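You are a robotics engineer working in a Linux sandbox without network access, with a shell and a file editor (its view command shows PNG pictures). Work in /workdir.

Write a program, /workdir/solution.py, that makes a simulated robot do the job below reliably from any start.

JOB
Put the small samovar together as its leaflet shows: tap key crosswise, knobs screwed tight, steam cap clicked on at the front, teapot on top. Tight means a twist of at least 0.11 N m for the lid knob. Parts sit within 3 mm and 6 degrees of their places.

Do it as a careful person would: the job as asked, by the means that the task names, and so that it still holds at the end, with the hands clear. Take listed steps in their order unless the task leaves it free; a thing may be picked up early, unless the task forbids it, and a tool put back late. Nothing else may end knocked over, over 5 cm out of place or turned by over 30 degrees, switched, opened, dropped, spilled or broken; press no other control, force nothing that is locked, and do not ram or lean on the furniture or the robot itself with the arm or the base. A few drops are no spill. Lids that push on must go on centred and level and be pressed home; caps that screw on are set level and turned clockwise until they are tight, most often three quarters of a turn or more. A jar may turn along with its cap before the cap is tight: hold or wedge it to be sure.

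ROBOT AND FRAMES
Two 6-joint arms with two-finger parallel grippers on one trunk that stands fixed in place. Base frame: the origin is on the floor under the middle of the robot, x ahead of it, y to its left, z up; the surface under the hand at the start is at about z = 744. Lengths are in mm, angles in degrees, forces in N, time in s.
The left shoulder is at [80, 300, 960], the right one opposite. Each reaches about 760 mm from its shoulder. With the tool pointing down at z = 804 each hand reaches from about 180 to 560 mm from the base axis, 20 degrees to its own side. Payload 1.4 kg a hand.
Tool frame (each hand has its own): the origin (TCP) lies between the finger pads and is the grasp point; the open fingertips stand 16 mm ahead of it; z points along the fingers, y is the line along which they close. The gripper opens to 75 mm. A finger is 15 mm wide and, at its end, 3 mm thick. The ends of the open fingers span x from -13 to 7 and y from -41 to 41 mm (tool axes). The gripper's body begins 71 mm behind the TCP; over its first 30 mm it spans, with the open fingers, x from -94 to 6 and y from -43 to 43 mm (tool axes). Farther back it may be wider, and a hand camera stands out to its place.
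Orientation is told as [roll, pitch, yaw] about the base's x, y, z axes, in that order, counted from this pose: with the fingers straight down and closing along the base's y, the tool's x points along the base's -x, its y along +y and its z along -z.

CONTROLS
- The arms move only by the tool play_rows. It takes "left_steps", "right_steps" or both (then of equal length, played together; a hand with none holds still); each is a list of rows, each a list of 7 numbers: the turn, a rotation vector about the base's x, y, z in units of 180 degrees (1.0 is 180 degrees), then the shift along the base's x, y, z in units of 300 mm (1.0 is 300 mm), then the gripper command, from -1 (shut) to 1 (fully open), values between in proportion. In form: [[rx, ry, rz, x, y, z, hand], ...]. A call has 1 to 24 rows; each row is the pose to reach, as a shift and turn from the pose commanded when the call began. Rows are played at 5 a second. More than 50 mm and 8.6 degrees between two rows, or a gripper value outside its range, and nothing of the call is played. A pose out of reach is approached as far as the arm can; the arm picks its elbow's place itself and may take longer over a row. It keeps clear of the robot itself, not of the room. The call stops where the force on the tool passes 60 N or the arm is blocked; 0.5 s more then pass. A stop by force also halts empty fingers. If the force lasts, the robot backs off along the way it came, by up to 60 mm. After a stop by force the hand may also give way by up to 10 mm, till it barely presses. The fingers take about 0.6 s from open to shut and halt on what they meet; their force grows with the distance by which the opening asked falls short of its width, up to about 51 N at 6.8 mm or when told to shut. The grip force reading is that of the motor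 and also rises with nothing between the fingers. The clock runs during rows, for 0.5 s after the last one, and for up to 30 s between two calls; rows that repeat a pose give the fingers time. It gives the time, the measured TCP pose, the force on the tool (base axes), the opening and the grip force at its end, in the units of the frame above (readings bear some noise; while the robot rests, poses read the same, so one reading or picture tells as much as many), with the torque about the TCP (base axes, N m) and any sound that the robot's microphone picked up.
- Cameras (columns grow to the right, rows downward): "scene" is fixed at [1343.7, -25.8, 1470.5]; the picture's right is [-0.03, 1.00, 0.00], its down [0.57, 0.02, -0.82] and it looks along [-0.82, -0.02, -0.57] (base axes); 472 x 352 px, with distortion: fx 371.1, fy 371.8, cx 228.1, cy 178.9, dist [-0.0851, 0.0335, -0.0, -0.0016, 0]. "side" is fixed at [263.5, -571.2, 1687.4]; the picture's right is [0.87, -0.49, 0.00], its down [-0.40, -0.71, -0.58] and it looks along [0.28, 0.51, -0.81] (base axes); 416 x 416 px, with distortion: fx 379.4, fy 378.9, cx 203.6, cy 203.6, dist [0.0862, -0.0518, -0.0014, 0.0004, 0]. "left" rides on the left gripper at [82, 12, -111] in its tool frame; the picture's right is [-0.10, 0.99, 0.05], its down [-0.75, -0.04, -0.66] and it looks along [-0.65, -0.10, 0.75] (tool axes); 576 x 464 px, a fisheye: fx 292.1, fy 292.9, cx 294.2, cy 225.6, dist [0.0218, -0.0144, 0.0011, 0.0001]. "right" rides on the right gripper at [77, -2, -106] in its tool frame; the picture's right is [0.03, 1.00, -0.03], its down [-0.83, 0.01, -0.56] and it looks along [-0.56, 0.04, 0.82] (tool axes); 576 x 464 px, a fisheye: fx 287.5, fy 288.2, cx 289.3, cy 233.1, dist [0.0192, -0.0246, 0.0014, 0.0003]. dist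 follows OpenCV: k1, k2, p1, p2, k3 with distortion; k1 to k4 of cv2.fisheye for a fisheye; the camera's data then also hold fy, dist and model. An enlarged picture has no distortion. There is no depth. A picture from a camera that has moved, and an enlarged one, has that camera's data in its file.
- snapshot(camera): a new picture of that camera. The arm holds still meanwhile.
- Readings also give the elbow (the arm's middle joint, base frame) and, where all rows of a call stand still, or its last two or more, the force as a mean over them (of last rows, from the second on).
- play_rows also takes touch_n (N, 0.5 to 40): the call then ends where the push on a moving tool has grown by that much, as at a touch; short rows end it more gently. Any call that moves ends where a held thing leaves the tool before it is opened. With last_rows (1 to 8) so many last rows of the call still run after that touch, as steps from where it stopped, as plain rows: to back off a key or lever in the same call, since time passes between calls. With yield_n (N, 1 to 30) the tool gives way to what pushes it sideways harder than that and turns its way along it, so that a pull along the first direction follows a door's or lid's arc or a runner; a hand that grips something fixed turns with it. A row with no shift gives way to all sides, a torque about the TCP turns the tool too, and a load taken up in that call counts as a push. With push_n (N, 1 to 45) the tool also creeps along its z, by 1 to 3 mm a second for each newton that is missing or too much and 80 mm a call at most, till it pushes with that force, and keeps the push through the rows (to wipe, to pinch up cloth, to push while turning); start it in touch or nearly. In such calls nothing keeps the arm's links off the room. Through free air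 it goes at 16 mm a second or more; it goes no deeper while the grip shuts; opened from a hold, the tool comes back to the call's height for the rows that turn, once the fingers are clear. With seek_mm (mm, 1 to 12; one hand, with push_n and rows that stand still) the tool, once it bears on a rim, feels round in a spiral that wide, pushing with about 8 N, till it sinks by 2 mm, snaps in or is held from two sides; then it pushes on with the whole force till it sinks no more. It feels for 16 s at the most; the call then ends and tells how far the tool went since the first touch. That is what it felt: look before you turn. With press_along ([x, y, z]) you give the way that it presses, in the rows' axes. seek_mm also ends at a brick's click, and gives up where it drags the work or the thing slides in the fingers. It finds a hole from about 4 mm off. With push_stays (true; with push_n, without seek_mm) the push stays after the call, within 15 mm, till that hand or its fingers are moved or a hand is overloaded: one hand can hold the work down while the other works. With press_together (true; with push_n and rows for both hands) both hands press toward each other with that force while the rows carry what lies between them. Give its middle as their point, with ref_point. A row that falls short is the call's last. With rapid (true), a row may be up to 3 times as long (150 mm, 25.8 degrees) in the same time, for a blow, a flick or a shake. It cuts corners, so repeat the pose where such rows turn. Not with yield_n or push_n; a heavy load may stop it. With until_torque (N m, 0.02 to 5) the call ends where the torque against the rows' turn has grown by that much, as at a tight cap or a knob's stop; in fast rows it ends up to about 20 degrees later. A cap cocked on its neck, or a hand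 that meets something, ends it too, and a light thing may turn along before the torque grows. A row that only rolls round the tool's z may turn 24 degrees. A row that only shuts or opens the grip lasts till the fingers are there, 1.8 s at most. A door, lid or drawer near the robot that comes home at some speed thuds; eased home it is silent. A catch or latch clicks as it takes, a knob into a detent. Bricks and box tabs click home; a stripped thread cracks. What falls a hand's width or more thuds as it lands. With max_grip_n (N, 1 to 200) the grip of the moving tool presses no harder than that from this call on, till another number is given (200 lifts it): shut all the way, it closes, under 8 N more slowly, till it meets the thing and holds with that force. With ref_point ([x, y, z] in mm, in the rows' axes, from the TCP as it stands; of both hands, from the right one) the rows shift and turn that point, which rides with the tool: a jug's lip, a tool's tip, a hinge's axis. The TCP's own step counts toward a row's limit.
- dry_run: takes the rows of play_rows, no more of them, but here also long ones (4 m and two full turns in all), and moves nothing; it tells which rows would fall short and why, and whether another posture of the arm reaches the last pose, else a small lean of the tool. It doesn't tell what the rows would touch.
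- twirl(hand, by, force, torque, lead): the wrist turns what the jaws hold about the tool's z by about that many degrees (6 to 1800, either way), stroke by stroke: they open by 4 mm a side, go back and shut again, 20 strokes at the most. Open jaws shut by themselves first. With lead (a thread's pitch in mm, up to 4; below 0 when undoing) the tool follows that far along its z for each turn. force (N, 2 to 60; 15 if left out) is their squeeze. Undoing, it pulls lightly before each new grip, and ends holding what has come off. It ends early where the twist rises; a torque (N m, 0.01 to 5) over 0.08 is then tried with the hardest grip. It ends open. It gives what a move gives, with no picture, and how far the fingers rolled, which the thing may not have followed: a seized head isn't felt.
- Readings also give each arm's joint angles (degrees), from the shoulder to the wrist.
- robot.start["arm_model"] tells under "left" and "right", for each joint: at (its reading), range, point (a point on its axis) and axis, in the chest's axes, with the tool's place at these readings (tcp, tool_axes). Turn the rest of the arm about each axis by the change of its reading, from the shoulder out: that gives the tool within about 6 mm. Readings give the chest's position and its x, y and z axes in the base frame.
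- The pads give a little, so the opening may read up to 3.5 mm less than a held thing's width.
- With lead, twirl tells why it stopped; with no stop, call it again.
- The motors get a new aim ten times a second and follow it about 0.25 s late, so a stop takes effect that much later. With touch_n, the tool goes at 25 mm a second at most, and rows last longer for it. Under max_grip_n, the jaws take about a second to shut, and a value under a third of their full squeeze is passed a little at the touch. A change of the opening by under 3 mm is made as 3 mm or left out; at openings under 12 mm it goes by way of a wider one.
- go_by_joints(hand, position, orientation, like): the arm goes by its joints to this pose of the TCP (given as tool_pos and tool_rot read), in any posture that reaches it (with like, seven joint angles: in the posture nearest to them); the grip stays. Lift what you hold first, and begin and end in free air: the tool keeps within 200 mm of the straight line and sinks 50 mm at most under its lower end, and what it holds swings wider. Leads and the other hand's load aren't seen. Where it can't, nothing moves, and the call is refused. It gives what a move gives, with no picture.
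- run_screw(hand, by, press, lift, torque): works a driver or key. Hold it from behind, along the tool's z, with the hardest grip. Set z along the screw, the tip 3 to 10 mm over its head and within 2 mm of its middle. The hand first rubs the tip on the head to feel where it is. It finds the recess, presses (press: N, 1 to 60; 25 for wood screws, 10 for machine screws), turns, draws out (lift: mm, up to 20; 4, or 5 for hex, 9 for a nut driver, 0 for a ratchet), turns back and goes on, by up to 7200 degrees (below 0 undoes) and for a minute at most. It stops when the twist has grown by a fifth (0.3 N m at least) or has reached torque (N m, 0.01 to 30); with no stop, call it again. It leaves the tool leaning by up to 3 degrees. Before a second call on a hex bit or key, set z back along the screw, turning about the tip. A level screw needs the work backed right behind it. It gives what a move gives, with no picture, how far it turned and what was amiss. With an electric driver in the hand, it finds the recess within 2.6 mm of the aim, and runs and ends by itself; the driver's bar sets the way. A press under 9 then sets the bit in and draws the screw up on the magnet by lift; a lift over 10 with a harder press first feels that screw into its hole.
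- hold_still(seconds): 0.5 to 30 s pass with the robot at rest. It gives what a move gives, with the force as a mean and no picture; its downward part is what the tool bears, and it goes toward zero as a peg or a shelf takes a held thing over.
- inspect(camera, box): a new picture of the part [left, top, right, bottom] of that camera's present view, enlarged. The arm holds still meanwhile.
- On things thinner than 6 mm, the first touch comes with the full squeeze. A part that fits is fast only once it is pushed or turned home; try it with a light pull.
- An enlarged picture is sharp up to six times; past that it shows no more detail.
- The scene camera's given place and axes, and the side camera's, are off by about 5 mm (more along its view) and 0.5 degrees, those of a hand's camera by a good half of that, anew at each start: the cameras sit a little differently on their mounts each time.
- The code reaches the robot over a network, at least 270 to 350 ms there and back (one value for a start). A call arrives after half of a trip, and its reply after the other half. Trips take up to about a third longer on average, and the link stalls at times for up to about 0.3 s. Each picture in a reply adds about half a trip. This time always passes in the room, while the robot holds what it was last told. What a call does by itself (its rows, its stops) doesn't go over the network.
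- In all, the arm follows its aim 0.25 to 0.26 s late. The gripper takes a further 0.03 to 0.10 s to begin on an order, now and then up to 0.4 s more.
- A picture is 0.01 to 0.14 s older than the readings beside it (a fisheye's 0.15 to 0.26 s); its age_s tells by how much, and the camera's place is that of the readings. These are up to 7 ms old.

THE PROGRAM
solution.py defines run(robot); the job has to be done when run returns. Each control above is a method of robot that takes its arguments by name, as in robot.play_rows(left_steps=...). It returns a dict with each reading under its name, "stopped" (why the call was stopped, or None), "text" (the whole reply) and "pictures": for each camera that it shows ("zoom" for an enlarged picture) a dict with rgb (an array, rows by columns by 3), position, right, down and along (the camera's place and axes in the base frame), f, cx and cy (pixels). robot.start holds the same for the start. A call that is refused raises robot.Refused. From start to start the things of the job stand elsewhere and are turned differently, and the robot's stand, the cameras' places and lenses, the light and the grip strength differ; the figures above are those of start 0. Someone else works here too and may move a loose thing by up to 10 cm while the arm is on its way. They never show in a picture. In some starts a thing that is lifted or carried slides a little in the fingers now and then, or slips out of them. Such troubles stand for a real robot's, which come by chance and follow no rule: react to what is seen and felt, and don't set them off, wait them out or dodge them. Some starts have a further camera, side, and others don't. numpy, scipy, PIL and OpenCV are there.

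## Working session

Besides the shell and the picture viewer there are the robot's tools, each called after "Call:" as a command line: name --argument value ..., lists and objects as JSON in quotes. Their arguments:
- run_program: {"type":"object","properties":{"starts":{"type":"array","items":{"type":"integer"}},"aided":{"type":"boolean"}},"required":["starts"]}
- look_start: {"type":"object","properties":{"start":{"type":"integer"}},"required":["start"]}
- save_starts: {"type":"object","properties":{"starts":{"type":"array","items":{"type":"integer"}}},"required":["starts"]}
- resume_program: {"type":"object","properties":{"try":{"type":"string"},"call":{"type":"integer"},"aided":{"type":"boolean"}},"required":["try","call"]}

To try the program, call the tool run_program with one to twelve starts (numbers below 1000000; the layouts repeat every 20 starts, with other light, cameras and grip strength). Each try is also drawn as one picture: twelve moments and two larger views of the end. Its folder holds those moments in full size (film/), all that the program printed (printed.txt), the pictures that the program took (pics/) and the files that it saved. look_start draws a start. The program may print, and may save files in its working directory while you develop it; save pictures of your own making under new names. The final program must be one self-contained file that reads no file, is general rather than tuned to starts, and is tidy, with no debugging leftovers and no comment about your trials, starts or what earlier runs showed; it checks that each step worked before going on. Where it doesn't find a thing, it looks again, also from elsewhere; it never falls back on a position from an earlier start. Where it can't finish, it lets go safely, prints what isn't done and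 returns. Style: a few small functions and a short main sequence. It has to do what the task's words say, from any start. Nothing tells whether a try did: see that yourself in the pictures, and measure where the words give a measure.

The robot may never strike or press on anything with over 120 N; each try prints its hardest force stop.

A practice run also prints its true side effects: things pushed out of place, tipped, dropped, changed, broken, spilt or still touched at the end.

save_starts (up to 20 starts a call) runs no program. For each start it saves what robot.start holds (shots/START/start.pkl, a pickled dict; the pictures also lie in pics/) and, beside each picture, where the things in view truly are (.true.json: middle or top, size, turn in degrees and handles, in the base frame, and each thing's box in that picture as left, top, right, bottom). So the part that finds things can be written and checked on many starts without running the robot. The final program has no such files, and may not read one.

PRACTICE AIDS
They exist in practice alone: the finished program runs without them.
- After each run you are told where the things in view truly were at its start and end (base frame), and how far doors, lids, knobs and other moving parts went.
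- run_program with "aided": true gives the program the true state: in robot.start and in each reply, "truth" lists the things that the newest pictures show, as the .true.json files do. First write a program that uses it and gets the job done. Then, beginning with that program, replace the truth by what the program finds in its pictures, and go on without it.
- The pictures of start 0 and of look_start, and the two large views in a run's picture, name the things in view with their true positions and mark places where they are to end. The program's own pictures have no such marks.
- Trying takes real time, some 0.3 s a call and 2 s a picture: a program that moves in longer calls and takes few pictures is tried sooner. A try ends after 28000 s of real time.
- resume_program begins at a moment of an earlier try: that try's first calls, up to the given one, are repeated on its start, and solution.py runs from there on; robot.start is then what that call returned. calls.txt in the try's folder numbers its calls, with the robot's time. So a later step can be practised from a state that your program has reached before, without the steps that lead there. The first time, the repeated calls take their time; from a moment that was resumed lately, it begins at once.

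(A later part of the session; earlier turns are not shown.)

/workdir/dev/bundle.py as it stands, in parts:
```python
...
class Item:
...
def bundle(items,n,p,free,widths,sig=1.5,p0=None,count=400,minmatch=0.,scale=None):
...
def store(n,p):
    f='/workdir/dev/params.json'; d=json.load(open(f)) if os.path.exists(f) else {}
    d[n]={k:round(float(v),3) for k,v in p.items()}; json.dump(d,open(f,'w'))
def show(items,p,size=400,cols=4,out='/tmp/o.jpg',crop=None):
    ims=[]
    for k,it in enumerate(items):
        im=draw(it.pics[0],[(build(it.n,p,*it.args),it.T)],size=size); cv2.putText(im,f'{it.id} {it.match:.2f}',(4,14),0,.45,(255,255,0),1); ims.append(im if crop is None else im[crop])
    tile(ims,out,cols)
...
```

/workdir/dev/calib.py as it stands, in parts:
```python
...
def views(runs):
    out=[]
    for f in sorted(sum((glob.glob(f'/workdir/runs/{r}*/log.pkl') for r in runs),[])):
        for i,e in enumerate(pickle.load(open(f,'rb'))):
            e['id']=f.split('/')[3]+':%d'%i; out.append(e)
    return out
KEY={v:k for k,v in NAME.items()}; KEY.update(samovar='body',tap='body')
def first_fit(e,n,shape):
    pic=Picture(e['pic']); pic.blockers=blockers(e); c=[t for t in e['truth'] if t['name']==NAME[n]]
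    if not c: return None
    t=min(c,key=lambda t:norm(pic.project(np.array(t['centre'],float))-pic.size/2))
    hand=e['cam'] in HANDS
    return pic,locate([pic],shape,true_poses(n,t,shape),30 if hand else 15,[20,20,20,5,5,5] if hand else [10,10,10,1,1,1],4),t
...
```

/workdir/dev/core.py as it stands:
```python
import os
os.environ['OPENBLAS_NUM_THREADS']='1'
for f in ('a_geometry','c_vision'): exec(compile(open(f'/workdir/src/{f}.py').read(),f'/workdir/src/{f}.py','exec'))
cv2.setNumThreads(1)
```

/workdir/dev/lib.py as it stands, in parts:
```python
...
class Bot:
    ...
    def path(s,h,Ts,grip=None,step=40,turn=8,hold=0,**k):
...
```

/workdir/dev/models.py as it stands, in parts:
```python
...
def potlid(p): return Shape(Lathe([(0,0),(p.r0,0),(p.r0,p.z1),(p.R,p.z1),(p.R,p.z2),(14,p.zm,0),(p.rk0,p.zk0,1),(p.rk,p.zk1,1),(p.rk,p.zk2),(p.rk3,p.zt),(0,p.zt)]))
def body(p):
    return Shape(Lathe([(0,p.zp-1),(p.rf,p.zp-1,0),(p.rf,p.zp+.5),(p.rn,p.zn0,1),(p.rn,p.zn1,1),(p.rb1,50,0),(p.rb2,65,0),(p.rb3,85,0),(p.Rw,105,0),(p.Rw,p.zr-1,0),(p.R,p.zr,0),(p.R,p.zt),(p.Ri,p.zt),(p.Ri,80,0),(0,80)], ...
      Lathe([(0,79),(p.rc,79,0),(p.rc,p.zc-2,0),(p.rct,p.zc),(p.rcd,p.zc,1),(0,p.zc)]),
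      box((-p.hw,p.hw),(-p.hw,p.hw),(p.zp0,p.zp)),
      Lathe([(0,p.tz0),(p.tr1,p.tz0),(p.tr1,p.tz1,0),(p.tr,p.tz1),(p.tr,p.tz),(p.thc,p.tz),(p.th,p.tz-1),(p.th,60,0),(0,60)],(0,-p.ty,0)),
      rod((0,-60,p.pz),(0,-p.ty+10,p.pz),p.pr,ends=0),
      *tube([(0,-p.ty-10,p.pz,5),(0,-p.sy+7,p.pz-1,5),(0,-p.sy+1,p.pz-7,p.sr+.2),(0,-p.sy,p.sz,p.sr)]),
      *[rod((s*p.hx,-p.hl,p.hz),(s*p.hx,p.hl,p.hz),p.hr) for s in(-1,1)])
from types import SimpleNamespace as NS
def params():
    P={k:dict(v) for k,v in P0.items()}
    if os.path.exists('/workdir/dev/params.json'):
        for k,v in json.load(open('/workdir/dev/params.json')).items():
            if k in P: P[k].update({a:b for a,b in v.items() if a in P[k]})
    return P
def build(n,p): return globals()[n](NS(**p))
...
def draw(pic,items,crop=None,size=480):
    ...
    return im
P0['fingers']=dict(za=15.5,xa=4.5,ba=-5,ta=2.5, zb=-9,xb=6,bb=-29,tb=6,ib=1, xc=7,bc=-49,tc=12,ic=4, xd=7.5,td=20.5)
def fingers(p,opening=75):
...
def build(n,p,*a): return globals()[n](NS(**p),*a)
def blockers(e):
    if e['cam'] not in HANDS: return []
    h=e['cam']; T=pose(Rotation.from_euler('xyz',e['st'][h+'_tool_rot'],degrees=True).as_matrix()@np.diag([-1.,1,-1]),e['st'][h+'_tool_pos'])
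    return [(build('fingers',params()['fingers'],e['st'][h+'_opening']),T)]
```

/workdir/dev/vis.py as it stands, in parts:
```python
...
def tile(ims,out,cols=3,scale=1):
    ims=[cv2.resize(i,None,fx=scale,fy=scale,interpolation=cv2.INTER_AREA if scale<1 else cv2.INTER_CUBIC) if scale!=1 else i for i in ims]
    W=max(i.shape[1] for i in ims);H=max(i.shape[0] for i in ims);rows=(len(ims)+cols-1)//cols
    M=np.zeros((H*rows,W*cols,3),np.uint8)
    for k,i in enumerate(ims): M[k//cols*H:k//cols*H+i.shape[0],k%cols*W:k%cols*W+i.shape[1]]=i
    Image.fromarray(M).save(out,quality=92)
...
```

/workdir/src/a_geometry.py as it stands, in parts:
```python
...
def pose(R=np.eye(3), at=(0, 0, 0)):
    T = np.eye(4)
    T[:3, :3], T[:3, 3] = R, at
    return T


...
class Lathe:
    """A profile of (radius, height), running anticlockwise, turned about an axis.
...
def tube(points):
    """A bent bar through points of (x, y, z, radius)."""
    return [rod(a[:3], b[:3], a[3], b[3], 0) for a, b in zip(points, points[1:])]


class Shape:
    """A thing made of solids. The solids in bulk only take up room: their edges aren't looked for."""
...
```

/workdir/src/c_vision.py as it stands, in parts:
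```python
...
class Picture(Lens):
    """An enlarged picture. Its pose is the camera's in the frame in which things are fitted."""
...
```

View /tmp/o.jpg

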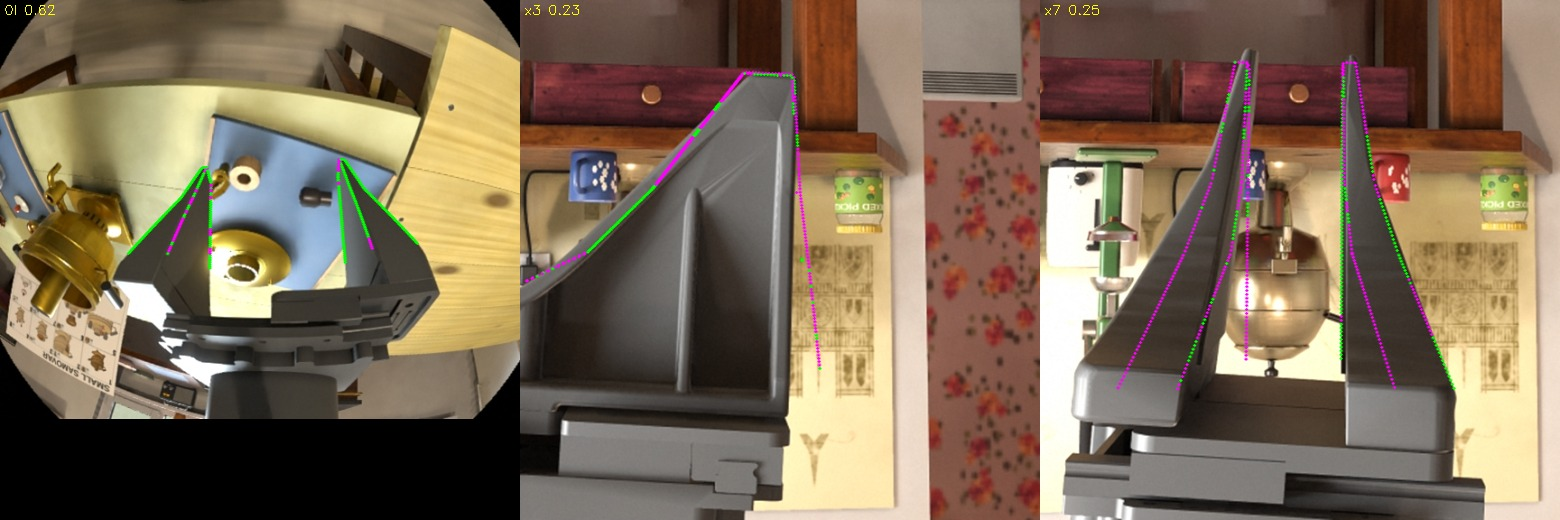

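View /tmp/o2.jpg

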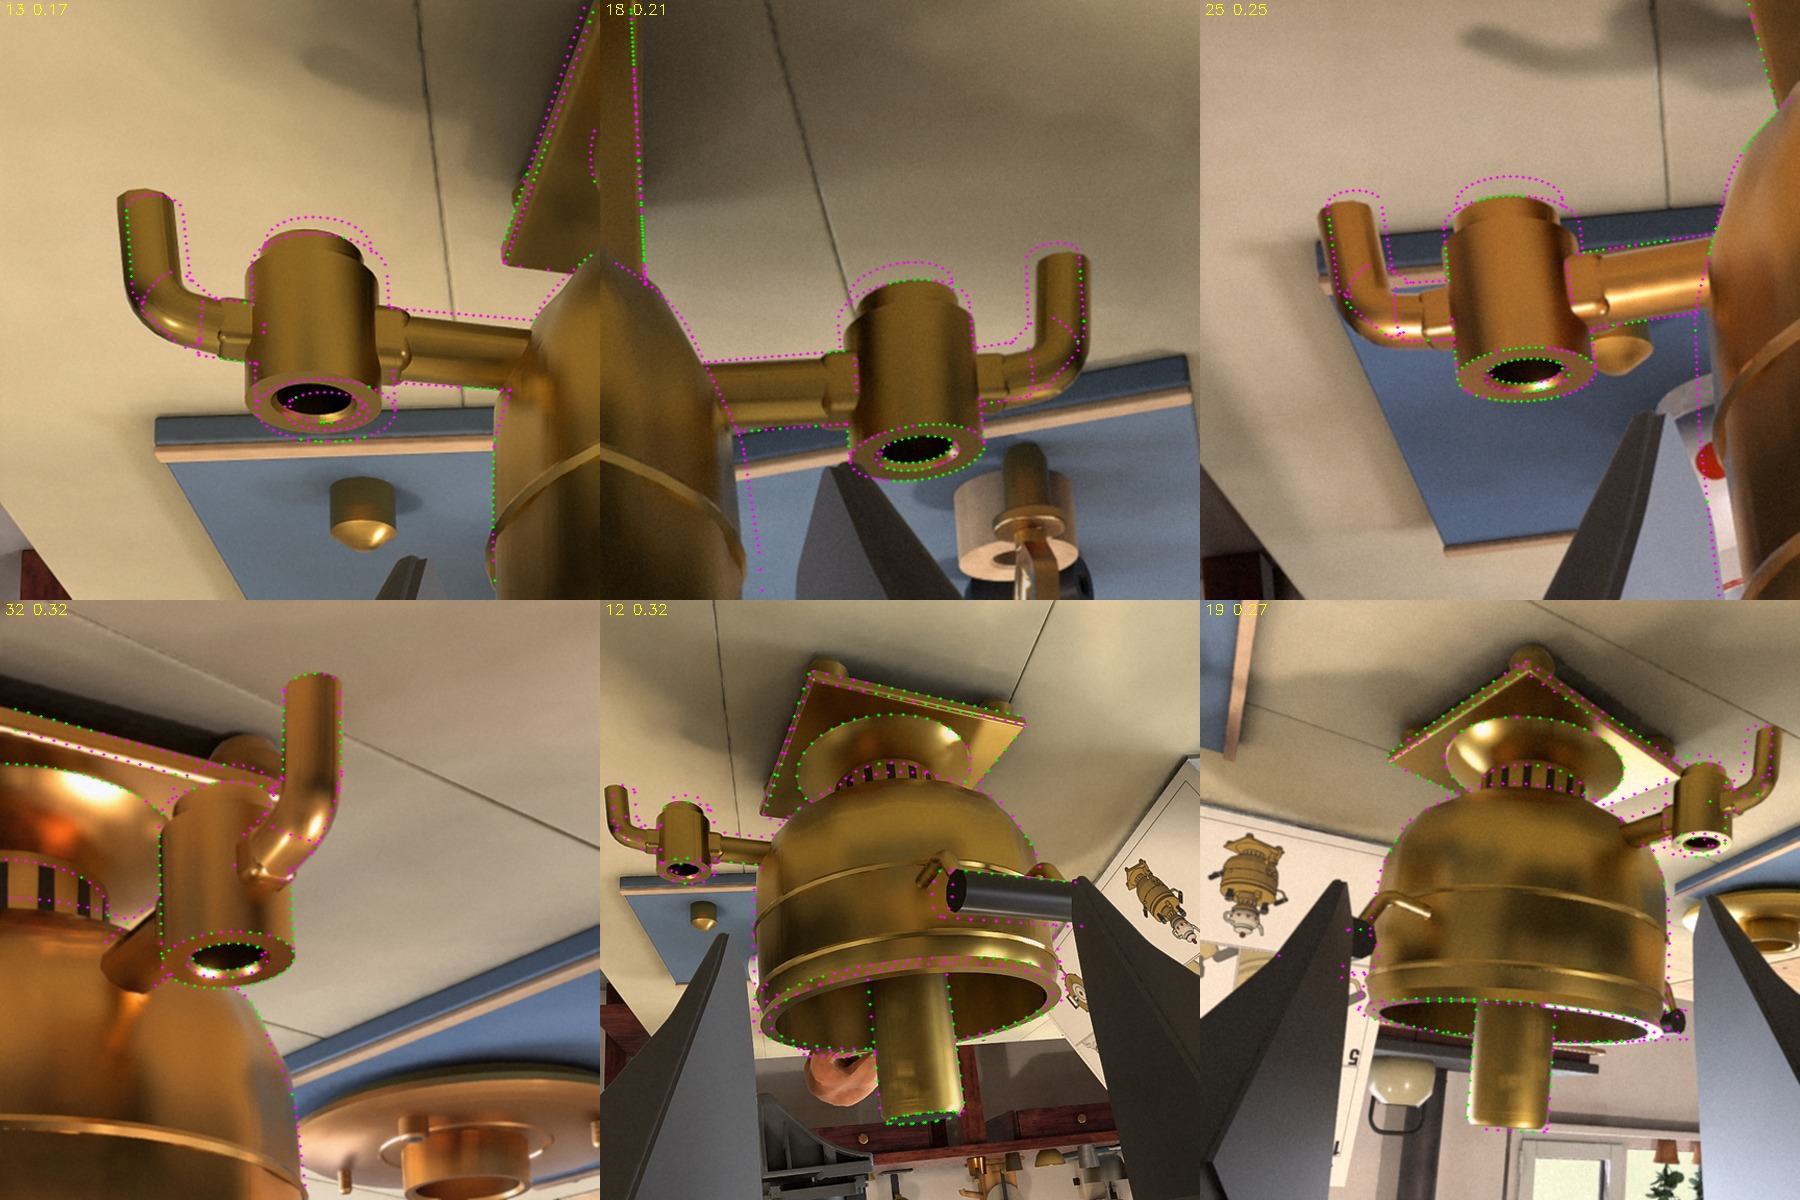

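```bash
cd /workdir; rm dev/params.json; sed -i "s/not in('za',)/not in('za','xb','xc','xd','bc','ic')/" /tmp/g.py; sed -i "s/zb=-9,xb=6,bb=-29,tb=6,ib=1, xc=7,bc=-49,tc=12,ic=4, xd=7.5,td=20.5/zb=-9,xb=6.6,bb=-29,tb=6,ib=1, xc=6.8,bc=-47,tc=12,ic=3, xd=7,td=20.5/" dev/models.py; python /tmp/g.py
python - <<'E'
s=open('/workdir/dev/models.py').read()
a=s.index("def body(p):"); b=s.index("from types")
s=s[:a]+'''P0['body']=dict(zt=150,R=72.5,Ri=66,zr=143,Rw=70.5,rb3=69,zb3=88,rb2=62,zb2=66,rb1=46,zb1=50,zn1=43,rn=26,zn0=32,rf=46,zp=17,zf=19,rc=19,zc=199.2,rct=17.5,zct=197,rcd=16,hw=54,zp0=12,
   ty=100,tr=11.4,tz=85,tz1=59,tr1=9,tz0=55,thc=7.2,th=6,thz=84,pz=73,pr=6,cr=7.1,cy=84,sy=128,sr=4.7,sz=51,dy=116.5,dr=5.8,hx=97.3,hz=138,hr=8.2,hl=28,ba=103,bb=134,Rb=72,bw=1.2,zi=84,fx=46,fr=10.5)
def body(p):
    band=lambda z:[(p.Rw,z-p.bw,0),(p.Rb,z,1),(p.Rw,z+p.bw,0)]
    bend=[(0,-p.dy-(p.sy-p.dy)*np.sin(a),p.pz-(p.sy-p.dy)*(1-np.cos(a)),p.sr) for a in np.radians([0,30,60,90])]
    return Shape(Lathe([(0,p.zp-1),(p.rf,p.zp-1,0),(p.rf,p.zf),(p.rn+4,p.zn0-5,0),(p.rn,p.zn0,1),(p.rn,p.zn1,1),(p.rb1,p.zb1,0),(p.rb2,p.zb2,0),(p.rb3,p.zb3,0),*band(p.ba),*band(p.bb),(p.Rw,p.zr,0),(p.R,p.zr,0),(p.R,p.zt),(p.Ri,p.zt),(p.Ri,p.zi+15,0),(50,p.zi,0),(0,p.zi)],sides=64),
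      Lathe([(0,79),(p.rc,79,0),(p.rc,p.zct,0),(p.rct,p.zc),(p.rcd,p.zc,1),(0,p.zc)]),
      box((-p.hw,p.hw),(-p.hw,p.hw),(p.zp0,p.zp)),
      Lathe([(0,p.tz0),(p.tr1,p.tz0),(p.tr1,p.tz1,0),(p.tr,p.tz1),(p.tr,p.tz),(p.thc,p.tz),(p.th,p.thz),(p.th,62,0),(0,62)],(0,-p.ty,0)),
      rod((0,-58,p.pz),(0,-p.cy-1,p.pz),p.pr,ends=0),rod((0,-p.cy,p.pz),(0,-p.ty+8,p.pz),p.cr),rod((0,-p.ty-8,p.pz),(0,-p.dy,p.pz),p.dr),
      *tube(bend),Lathe([(0,p.sz),(p.sr,p.sz),(p.sr,bend[-1][2],0),(0,bend[-1][2])],(0,-p.sy,0),sides=24),
      *[rod((s*p.hx,-p.hl,p.hz),(s*p.hx,p.hl,p.hz),p.hr) for s in(-1,1)])
'''+s[b:]
open('/workdir/dev/models.py','w').write(s)
E
cat >> dev/bundle.py <<'E'
def gather(n,p,runs,minmatch=0.15):
    shape=build(n,p); items=[]; last=None
    for e in views(runs):
        if e['name']=='tap' and n=='body':
            if last is not None and last[0]==e['st']['time_s'] and len(last[1].pics)==1:
                pic=Picture(e['pic']); pic.blockers=blockers(e)
                if norm(pic.pose[:3,3]-last[1].pics[0].pose[:3,3])<1: last[1].pics.append(pic)
            continue
        if KEY.get(e['name'])!=n: continue
        r=first_fit(e,n,shape)
        if r is None: continue
        pic,f,t=r; hand=e['cam'] in HANDS
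        if f.match<minmatch: continue
        it=Item([pic],n,f.pose,f.pose,[30,30,30,6,6,6] if hand else [30,30,30,2,2,2],id=e['id'][4:].replace('start','')); it.match=f.match; it.e=e; it.t=t
        items.append(it); last=e['st']['time_s'],it
    return items
E
cat > /tmp/g.py <<'E'
import sys; sys.path.insert(0,'/workdir/dev')
from bundle import *
import time; t0=time.time()
p=params()['body']; items=gather('body',p,['007'],.22)
free=[k for k in p if k not in('zc','hx','zi','fx','fr','bw','zt')]
p=bundle(items,'body',p,free,[8,6,5,4,3,3,2,2,2,1.5,1.5,1,1,1],count=500)
store('body',p); print(time.time()-t0)
print([(it.id,round(it.match,2)) for it in items])
two=[it for it in items if len(it.pics)>1]
sel=[items[k] for k in(4,5,6,7)]+[Item(it.pics[1:],'body',it.T,it.T,[1]*6,id=it.id) for it in (two[4],two[-2])]
show(sel,p,600,3)
E
python /tmp/g.py
```

```text
fingers match 0.554 125 / 125 xa=4.21 ba=-7.43 ta=2.92 zb=-14.02(0.2) bb=-31.65(0.3) tb=6.36 ib=0.50 tc=11.96 td=21.64
[ 1.69  1.05 -0.26  0.06 -0.02 -0.01] [2.36 1.85 2.65 0.18 0.08 0.07]
[ 1.91  1.43 -0.7   0.17 -0.02 -0.04] [ 1.48  0.66  0.18 -0.05 -0.01  0.02]
body match 0.461 11 / 11 R=69.76(0.2) Ri=63.06(0.2) zr=145.50 Rw=69.63(0.2) rb3=69.33(0.2) zb3=86.86(0.8) rb2=62.29(0.3) zb2=65.09(0.4) rb1=45.00(0.7) zb1=50.89(0.5) zn1=43.00(1.5) rn=26.71(0.2) zn0=30.41(0.3) rf=45.71 zp=17.41(0.3) zf=17.56(0.3) rc=18.85 rct=17.33(0.3) zct=195.91(1.1) rcd=15.55(0.3) hw=53.45 zp0=11.54(0.3) ty=101.01(0.2) tr=11.34 tz=84.61(0.2) tz1=57.32(0.3) tr1=8.40(0.4) tz0=55.09(0.3) thc=7.11 th=6.06(0.2) thz=83.52(0.2) pz=71.87(0.2) pr=5.76 cr=6.98(0.2) cy=84.77(0.4) sy=128.02(0.3) sr=4.61 sz=48.93(0.3) dy=116.33(0.3) dr=4.99 hz=137.25(0.2) hr=7.49 hl=27.31(0.4) ba=105.30 bb=134.87 Rb=70.81(0.2)
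14.640808820724487
[('1:12', np.float64(0.5)), ('1:27', np.float64(0.36)), ('1:32', np.float64(0.53)), ('1:33', np.float64(0.47)), ('13:13', np.float64(0.34)), ('13:25', np.float64(0.37)), ('13:33', np.float64(0.55)), ('13:34', np.float64(0.51)), ('7:12', np.float64(0.46)), ('7:25', np.float64(0.45)), ('7:30', np.float64(0.54))]
```

View /tmp/o.jpg

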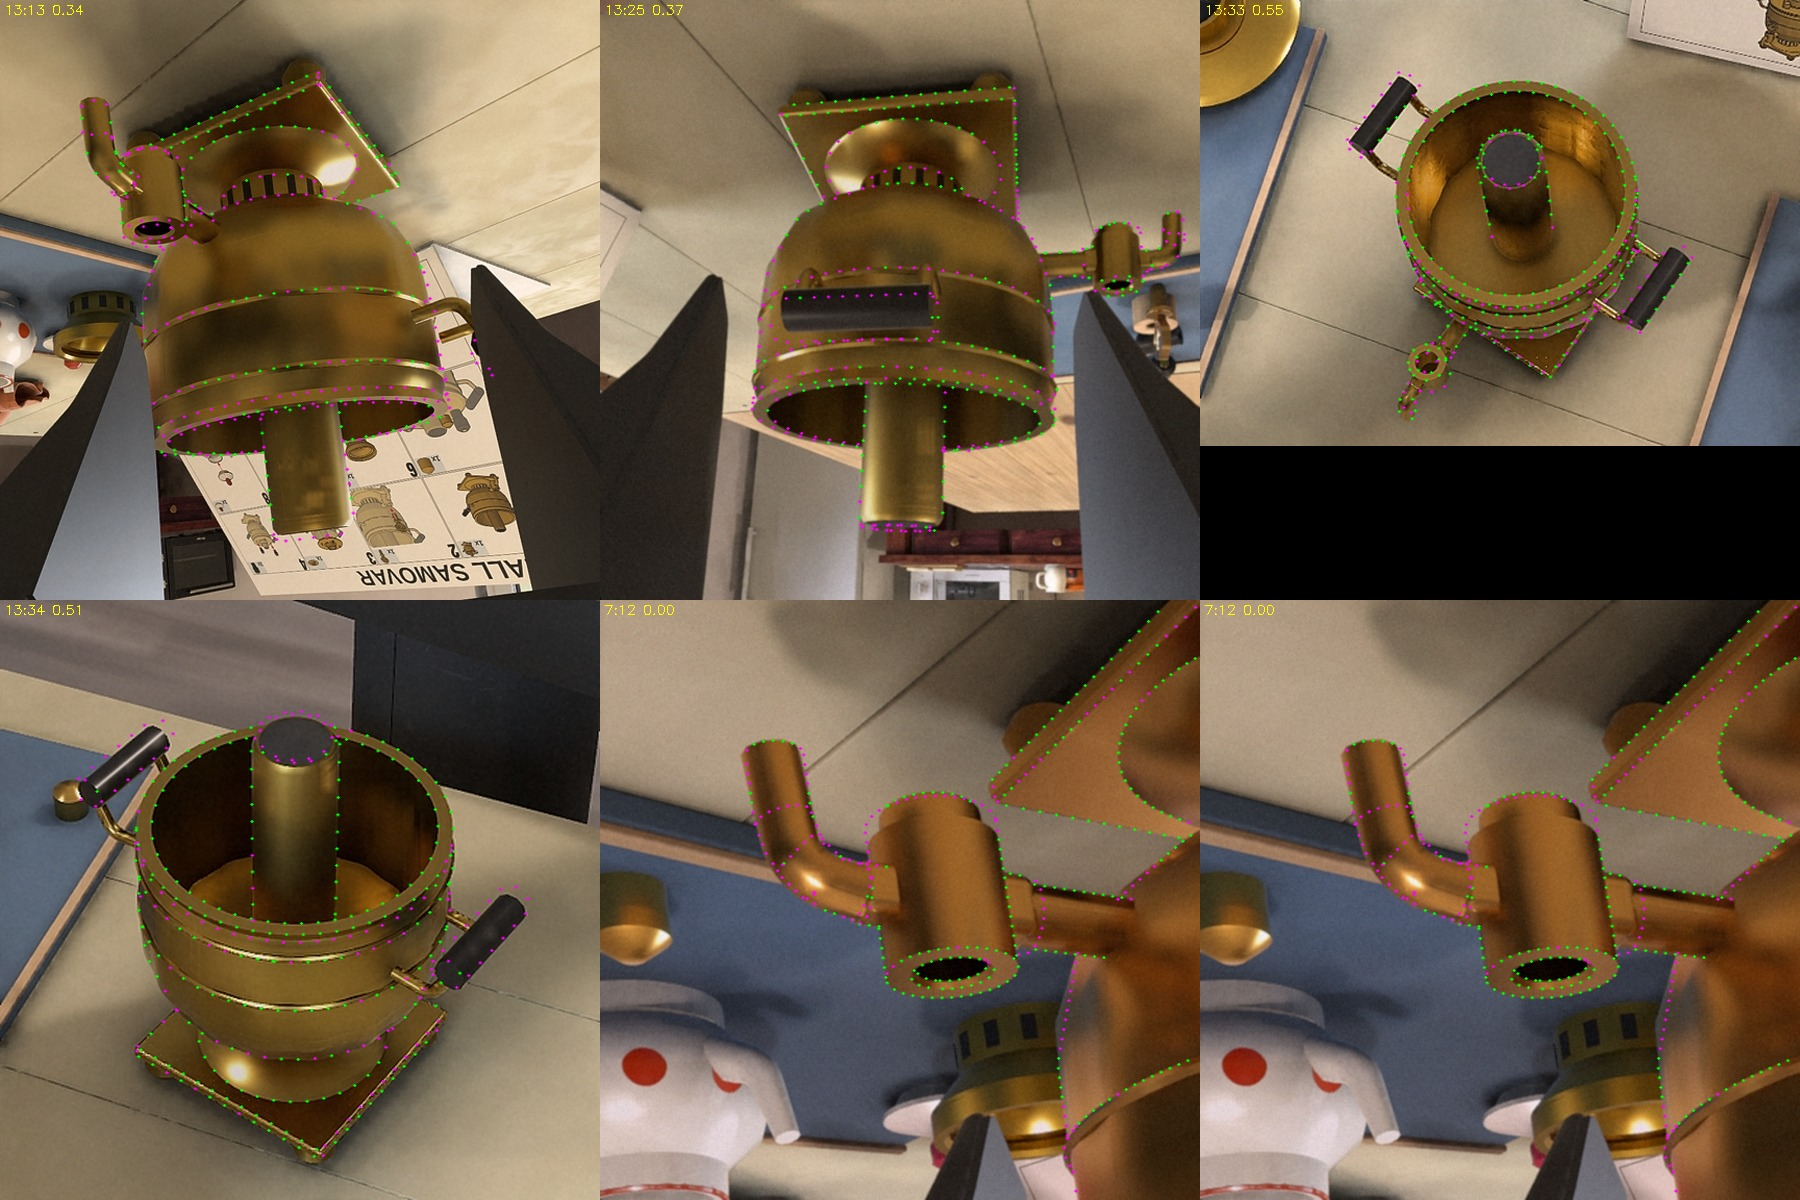

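```bash
cd /workdir; cat > /tmp/g.py <<'E'
import sys; sys.path.insert(0,'/workdir/dev')
from bundle import *
p=params()['body']
p.update(R=70.32,Rw=70.32,zt=152.4,Ri=63.6,Rb=71.5,ba=107.5,bb=137,hz=138.3,hx=97.5,hr=7.6,tz1=61,tz=86,thz=85,tz0=56.3,pz=73,zr=147,dr=5.6,dy=117,cy=86,sy=129,ty=102,rb3=70.3,zb3=89,zb2=66.5,sz=50)
for rep in range(2):
    items=gather('body',p,['007'],.2)
    free=[k for k in p if k not in('zc','R','Rw','zi','fx','fr','bw','zr')]
    p=bundle(items,'body',p,free,[6,5,4,3,3,2,2,2,1.5,1.5,1,1,1][rep*3:],count=500)
store('body',p)
print([(it.id,round(float(it.match),2)) for it in items])
two=[it for it in items if len(it.pics)>1]
sel=[items[k] for k in(4,5,8,9)]+[Item(it.pics[1:],'body',it.T,it.T,[1]*6,id=it.id) for it in (two[3],two[-2])]
show(sel,p,600,3)
E
python /tmp/g.py
```

```text
body match 0.453 17 / 17 zt=151.52 Ri=63.61 rb3=70.38(0.2) zb3=87.42(0.6) rb2=62.79(0.2) zb2=65.23(0.3) rb1=45.00(0.7) zb1=50.82(0.5) zn1=43.00(1.5) rn=26.97(0.2) zn0=30.24(0.2) rf=46.17 zp=17.22(0.2) zf=17.27(0.2) rc=19.09 rct=17.46(0.2) zct=195.59(0.8) rcd=15.64(0.2) hw=53.74 zp0=10.92(0.2) ty=102.41 tr=11.50 tz=85.43 tz1=61.31 tr1=8.68 tz0=55.63(0.2) thc=7.21 th=6.16 thz=84.33 pz=72.47 pr=5.84 cr=7.09 cy=86.87(0.2) sy=129.97 sr=4.69 sz=49.31(0.2) dy=117.96 dr=5.31 hx=98.34(0.2) hz=136.80(0.2) hr=7.27 hl=25.56(0.2) ba=107.42 bb=136.37 Rb=71.87
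body match 0.489 18 / 18 zt=151.48 Ri=63.62 rb3=70.36(0.2) zb3=86.31(0.5) rb2=62.78(0.2) zb2=64.84(0.2) rb1=45.10(0.6) zb1=50.68(0.4) zn1=43.00(1.5) rn=27.03(0.2) zn0=30.06(0.2) rf=46.20 zp=16.88(0.2) zf=17.01(0.2) rc=19.12 rct=17.47(0.2) zct=195.50(0.9) rcd=15.62(0.2) hw=53.74 zp0=10.61(0.2) ty=102.51 tr=11.51 tz=85.29 tz1=61.11 tr1=8.76 tz0=55.48(0.2) thc=7.21 th=6.19 thz=84.17 pz=72.31 pr=5.84 cr=7.13 cy=87.38(0.2) sy=130.12 sr=4.68 sz=49.09(0.2) dy=118.17 dr=5.33 hx=98.50 hz=135.69 hr=7.27 hl=25.07 ba=107.37 bb=136.33 Rb=71.92
[('1:9', 0.48), ('1:12', 0.55), ('1:24', 0.39), ('1:27', 0.4), ('1:32', 0.62), ('1:33', 0.52), ('13:10', 0.5), ('13:13', 0.54), ('13:25', 0.32), ('13:28', 0.51), ('13:33', 0.64), ('13:34', 0.57), ('7:9', 0.44), ('7:12', 0.48), ('7:22', 0.47), ('7:25', 0.48), ('7:30', 0.62), ('7:31', 0.28)]
```

View /tmp/o.jpg

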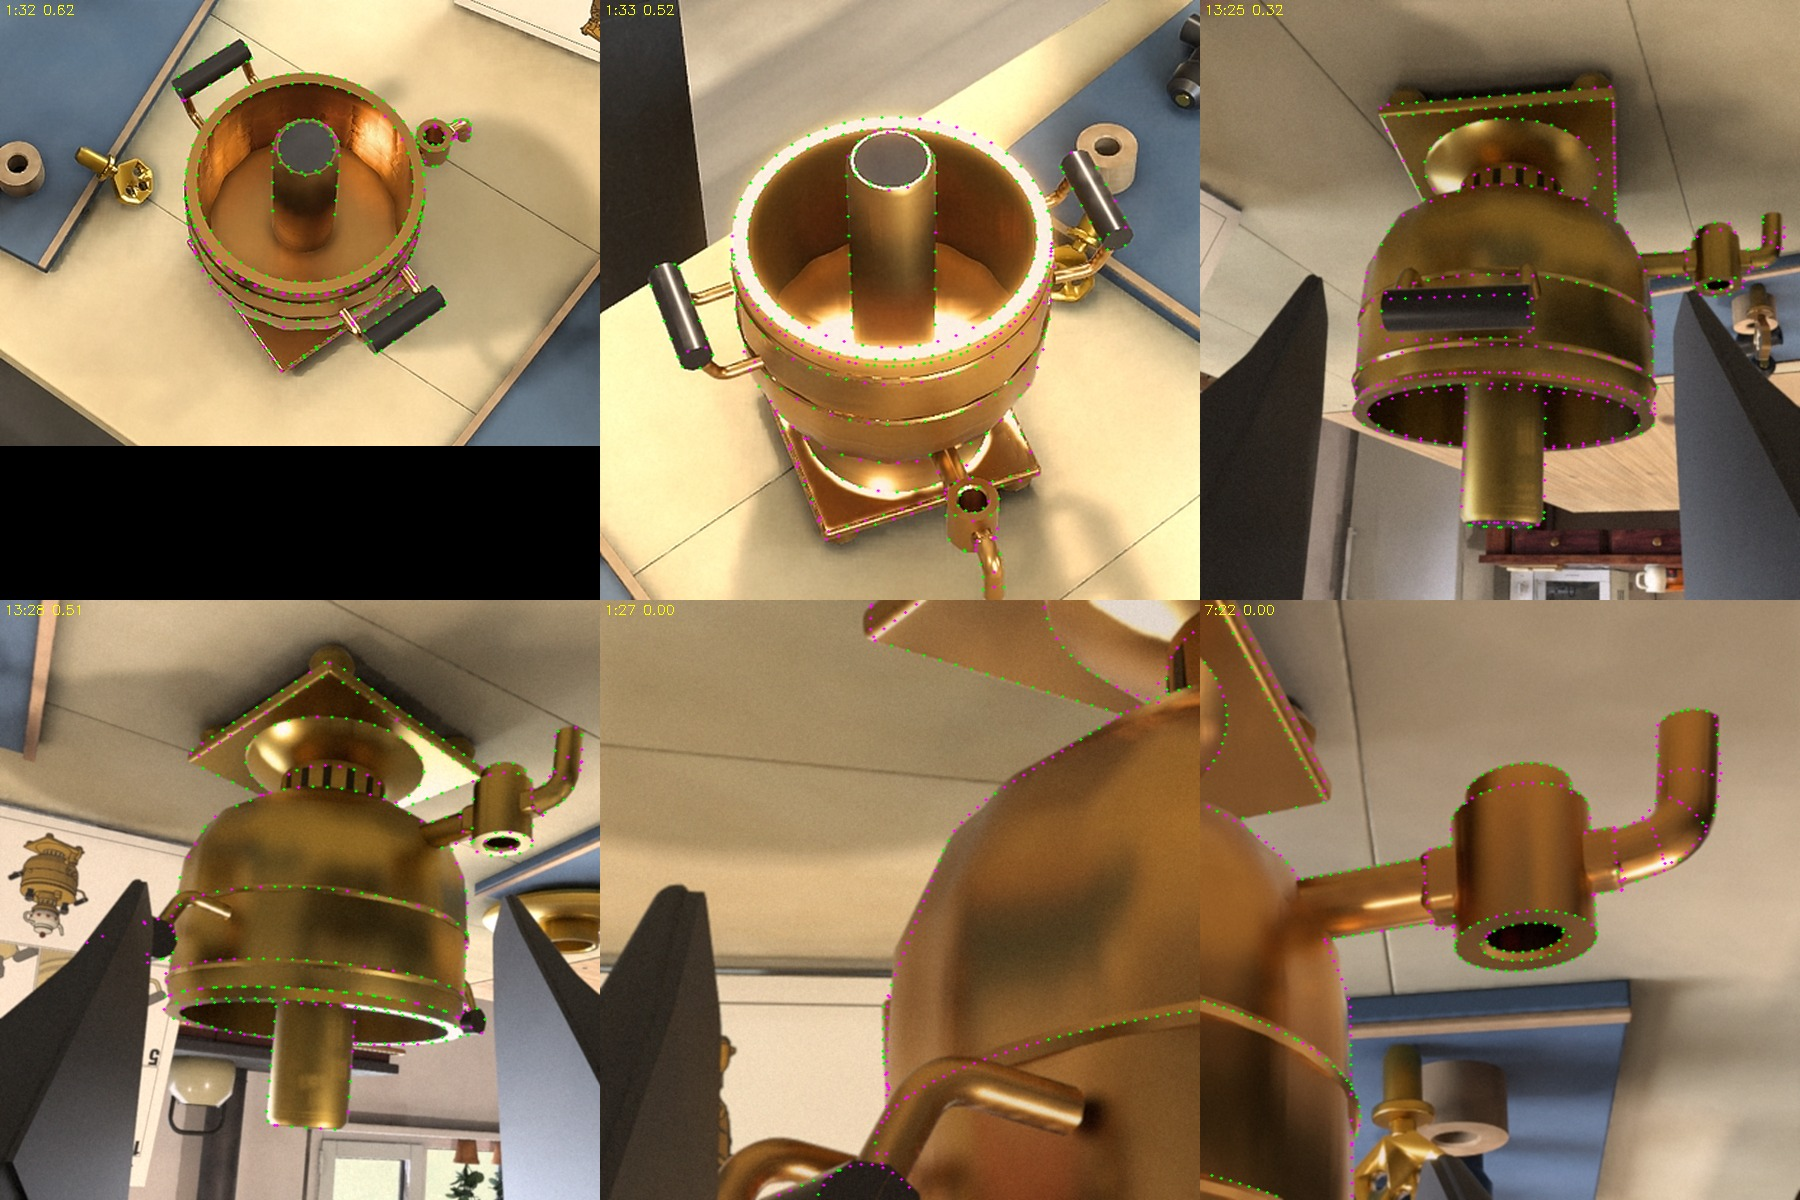

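```bash
cd /workdir; cat > /tmp/g.py <<'E'
import sys; sys.path.insert(0,'/workdir/dev')
from bundle import *
FIX=dict(knob=['r1'],cap=['r'],key=['ze','z1'],lid=['R','z1'],crown=['R'],pot=['rn'],potlid=['R'])
ims=[]
for n in sys.argv[1].split(','):
    p=params()[n]
    for rep in range(2):
        items=gather(n,p,['007'],.15)
        p=bundle(items,n,p,[k for k in p if k not in FIX[n]],[8,6,5,4,3,3,2,2,2,1.5,1.5,1,1,1][rep*4:],count=400)
    store(n,p); print([round(float(it.match),2) for it in items])
    for k in np.linspace(0,len(items)-1,int(sys.argv[2])).astype(int):
        it=items[k]; im=draw(it.pics[0],[(build(n,p),it.T)],size=450); cv2.putText(im,f'{it.id} {it.match:.2f}',(4,14),0,.45,(255,255,0),1); ims.append(im)
tile(ims,'/tmp/o.jpg',4)
E
python /tmp/g.py knob,cap,key,lid 4
```

```text
knob match 0.606 17 / 17 r0=8.66 z1=12.28 z2=17.40 z3=31.75 r2=7.14 z4=35.86 rb=3.99 z5=36.71 rh=3.37 rc=4.43
knob match 0.621 17 / 17 r0=8.66 z1=12.27 z2=17.37 z3=31.72 r2=7.14 z4=35.83 rb=3.98 z5=36.68 rh=3.37 rc=4.43
[0.61, 0.63, 0.65, 0.47, 0.7, 0.19, 0.66, 0.68, 0.75, 0.72, 0.71, 0.64, 0.61, 0.56, 0.64, 0.67, 0.67]
cap match 0.752 5 / 5 z1=13.86 r2=2.93(0.5) z2=18.89(0.4)
cap match 0.749 5 / 5 z1=13.85 r2=3.10(0.5) z2=18.76(0.4)
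[0.77, 0.74, 0.79, 0.77, 0.66]
key match 0.489 6 / 6 r0=4.24 z0=3.13(0.3) r1=5.96 rc=9.41 z2=23.21 rn=3.69 t=3.04 zb=24.03(0.2) xa=14.52(0.2) za=37.24(0.2) xb=16.30 zc=42.08(0.2) xc=13.18 zd=52.65 hx=7.30(1.5) hz=42.30(1.5) hz2=50.00(1.5) hr=3.00(1.5)
key match 0.493 6 / 6 r0=4.21 z0=3.20(0.3) r1=5.93 rc=9.41 z2=23.20 rn=3.66 t=3.02 zb=23.95(0.2) xa=14.89(0.3) za=37.57(0.3) xb=16.40 zc=41.86(0.2) xc=13.21 zd=52.66 hx=7.30(1.5) hz=42.30(1.5) hz2=50.00(1.5) hr=3.00(1.5)
[0.54, 0.5, 0.53, 0.46, 0.45, 0.48]
lid match 0.652 4 / 4 z2=8.98 zm=12.50(1.5) rg=33.49 zg=14.06(0.2) rc=24.44 zc=14.16(0.3) zt=30.89 ri=21.44 rb=19.89 sx=52.07(0.3) sr=2.40 sz=23.06(0.5) vy=47.82(0.3) vr=5.40(0.2) vz=20.98(0.3) vh=2.96(0.4)
lid match 0.650 4 / 4 z2=8.97 zm=12.50(1.5) rg=33.49 zg=14.05(0.2) rc=24.44 zc=13.91(0.3) zt=30.88 ri=21.44 rb=19.90 sx=52.22(0.3) sr=2.41(0.2) sz=22.66(0.5) vy=47.77(0.3) vr=5.39(0.2) vz=20.93(0.3) vh=2.90(0.4)
[0.66, 0.67, 0.69, 0.58]
```

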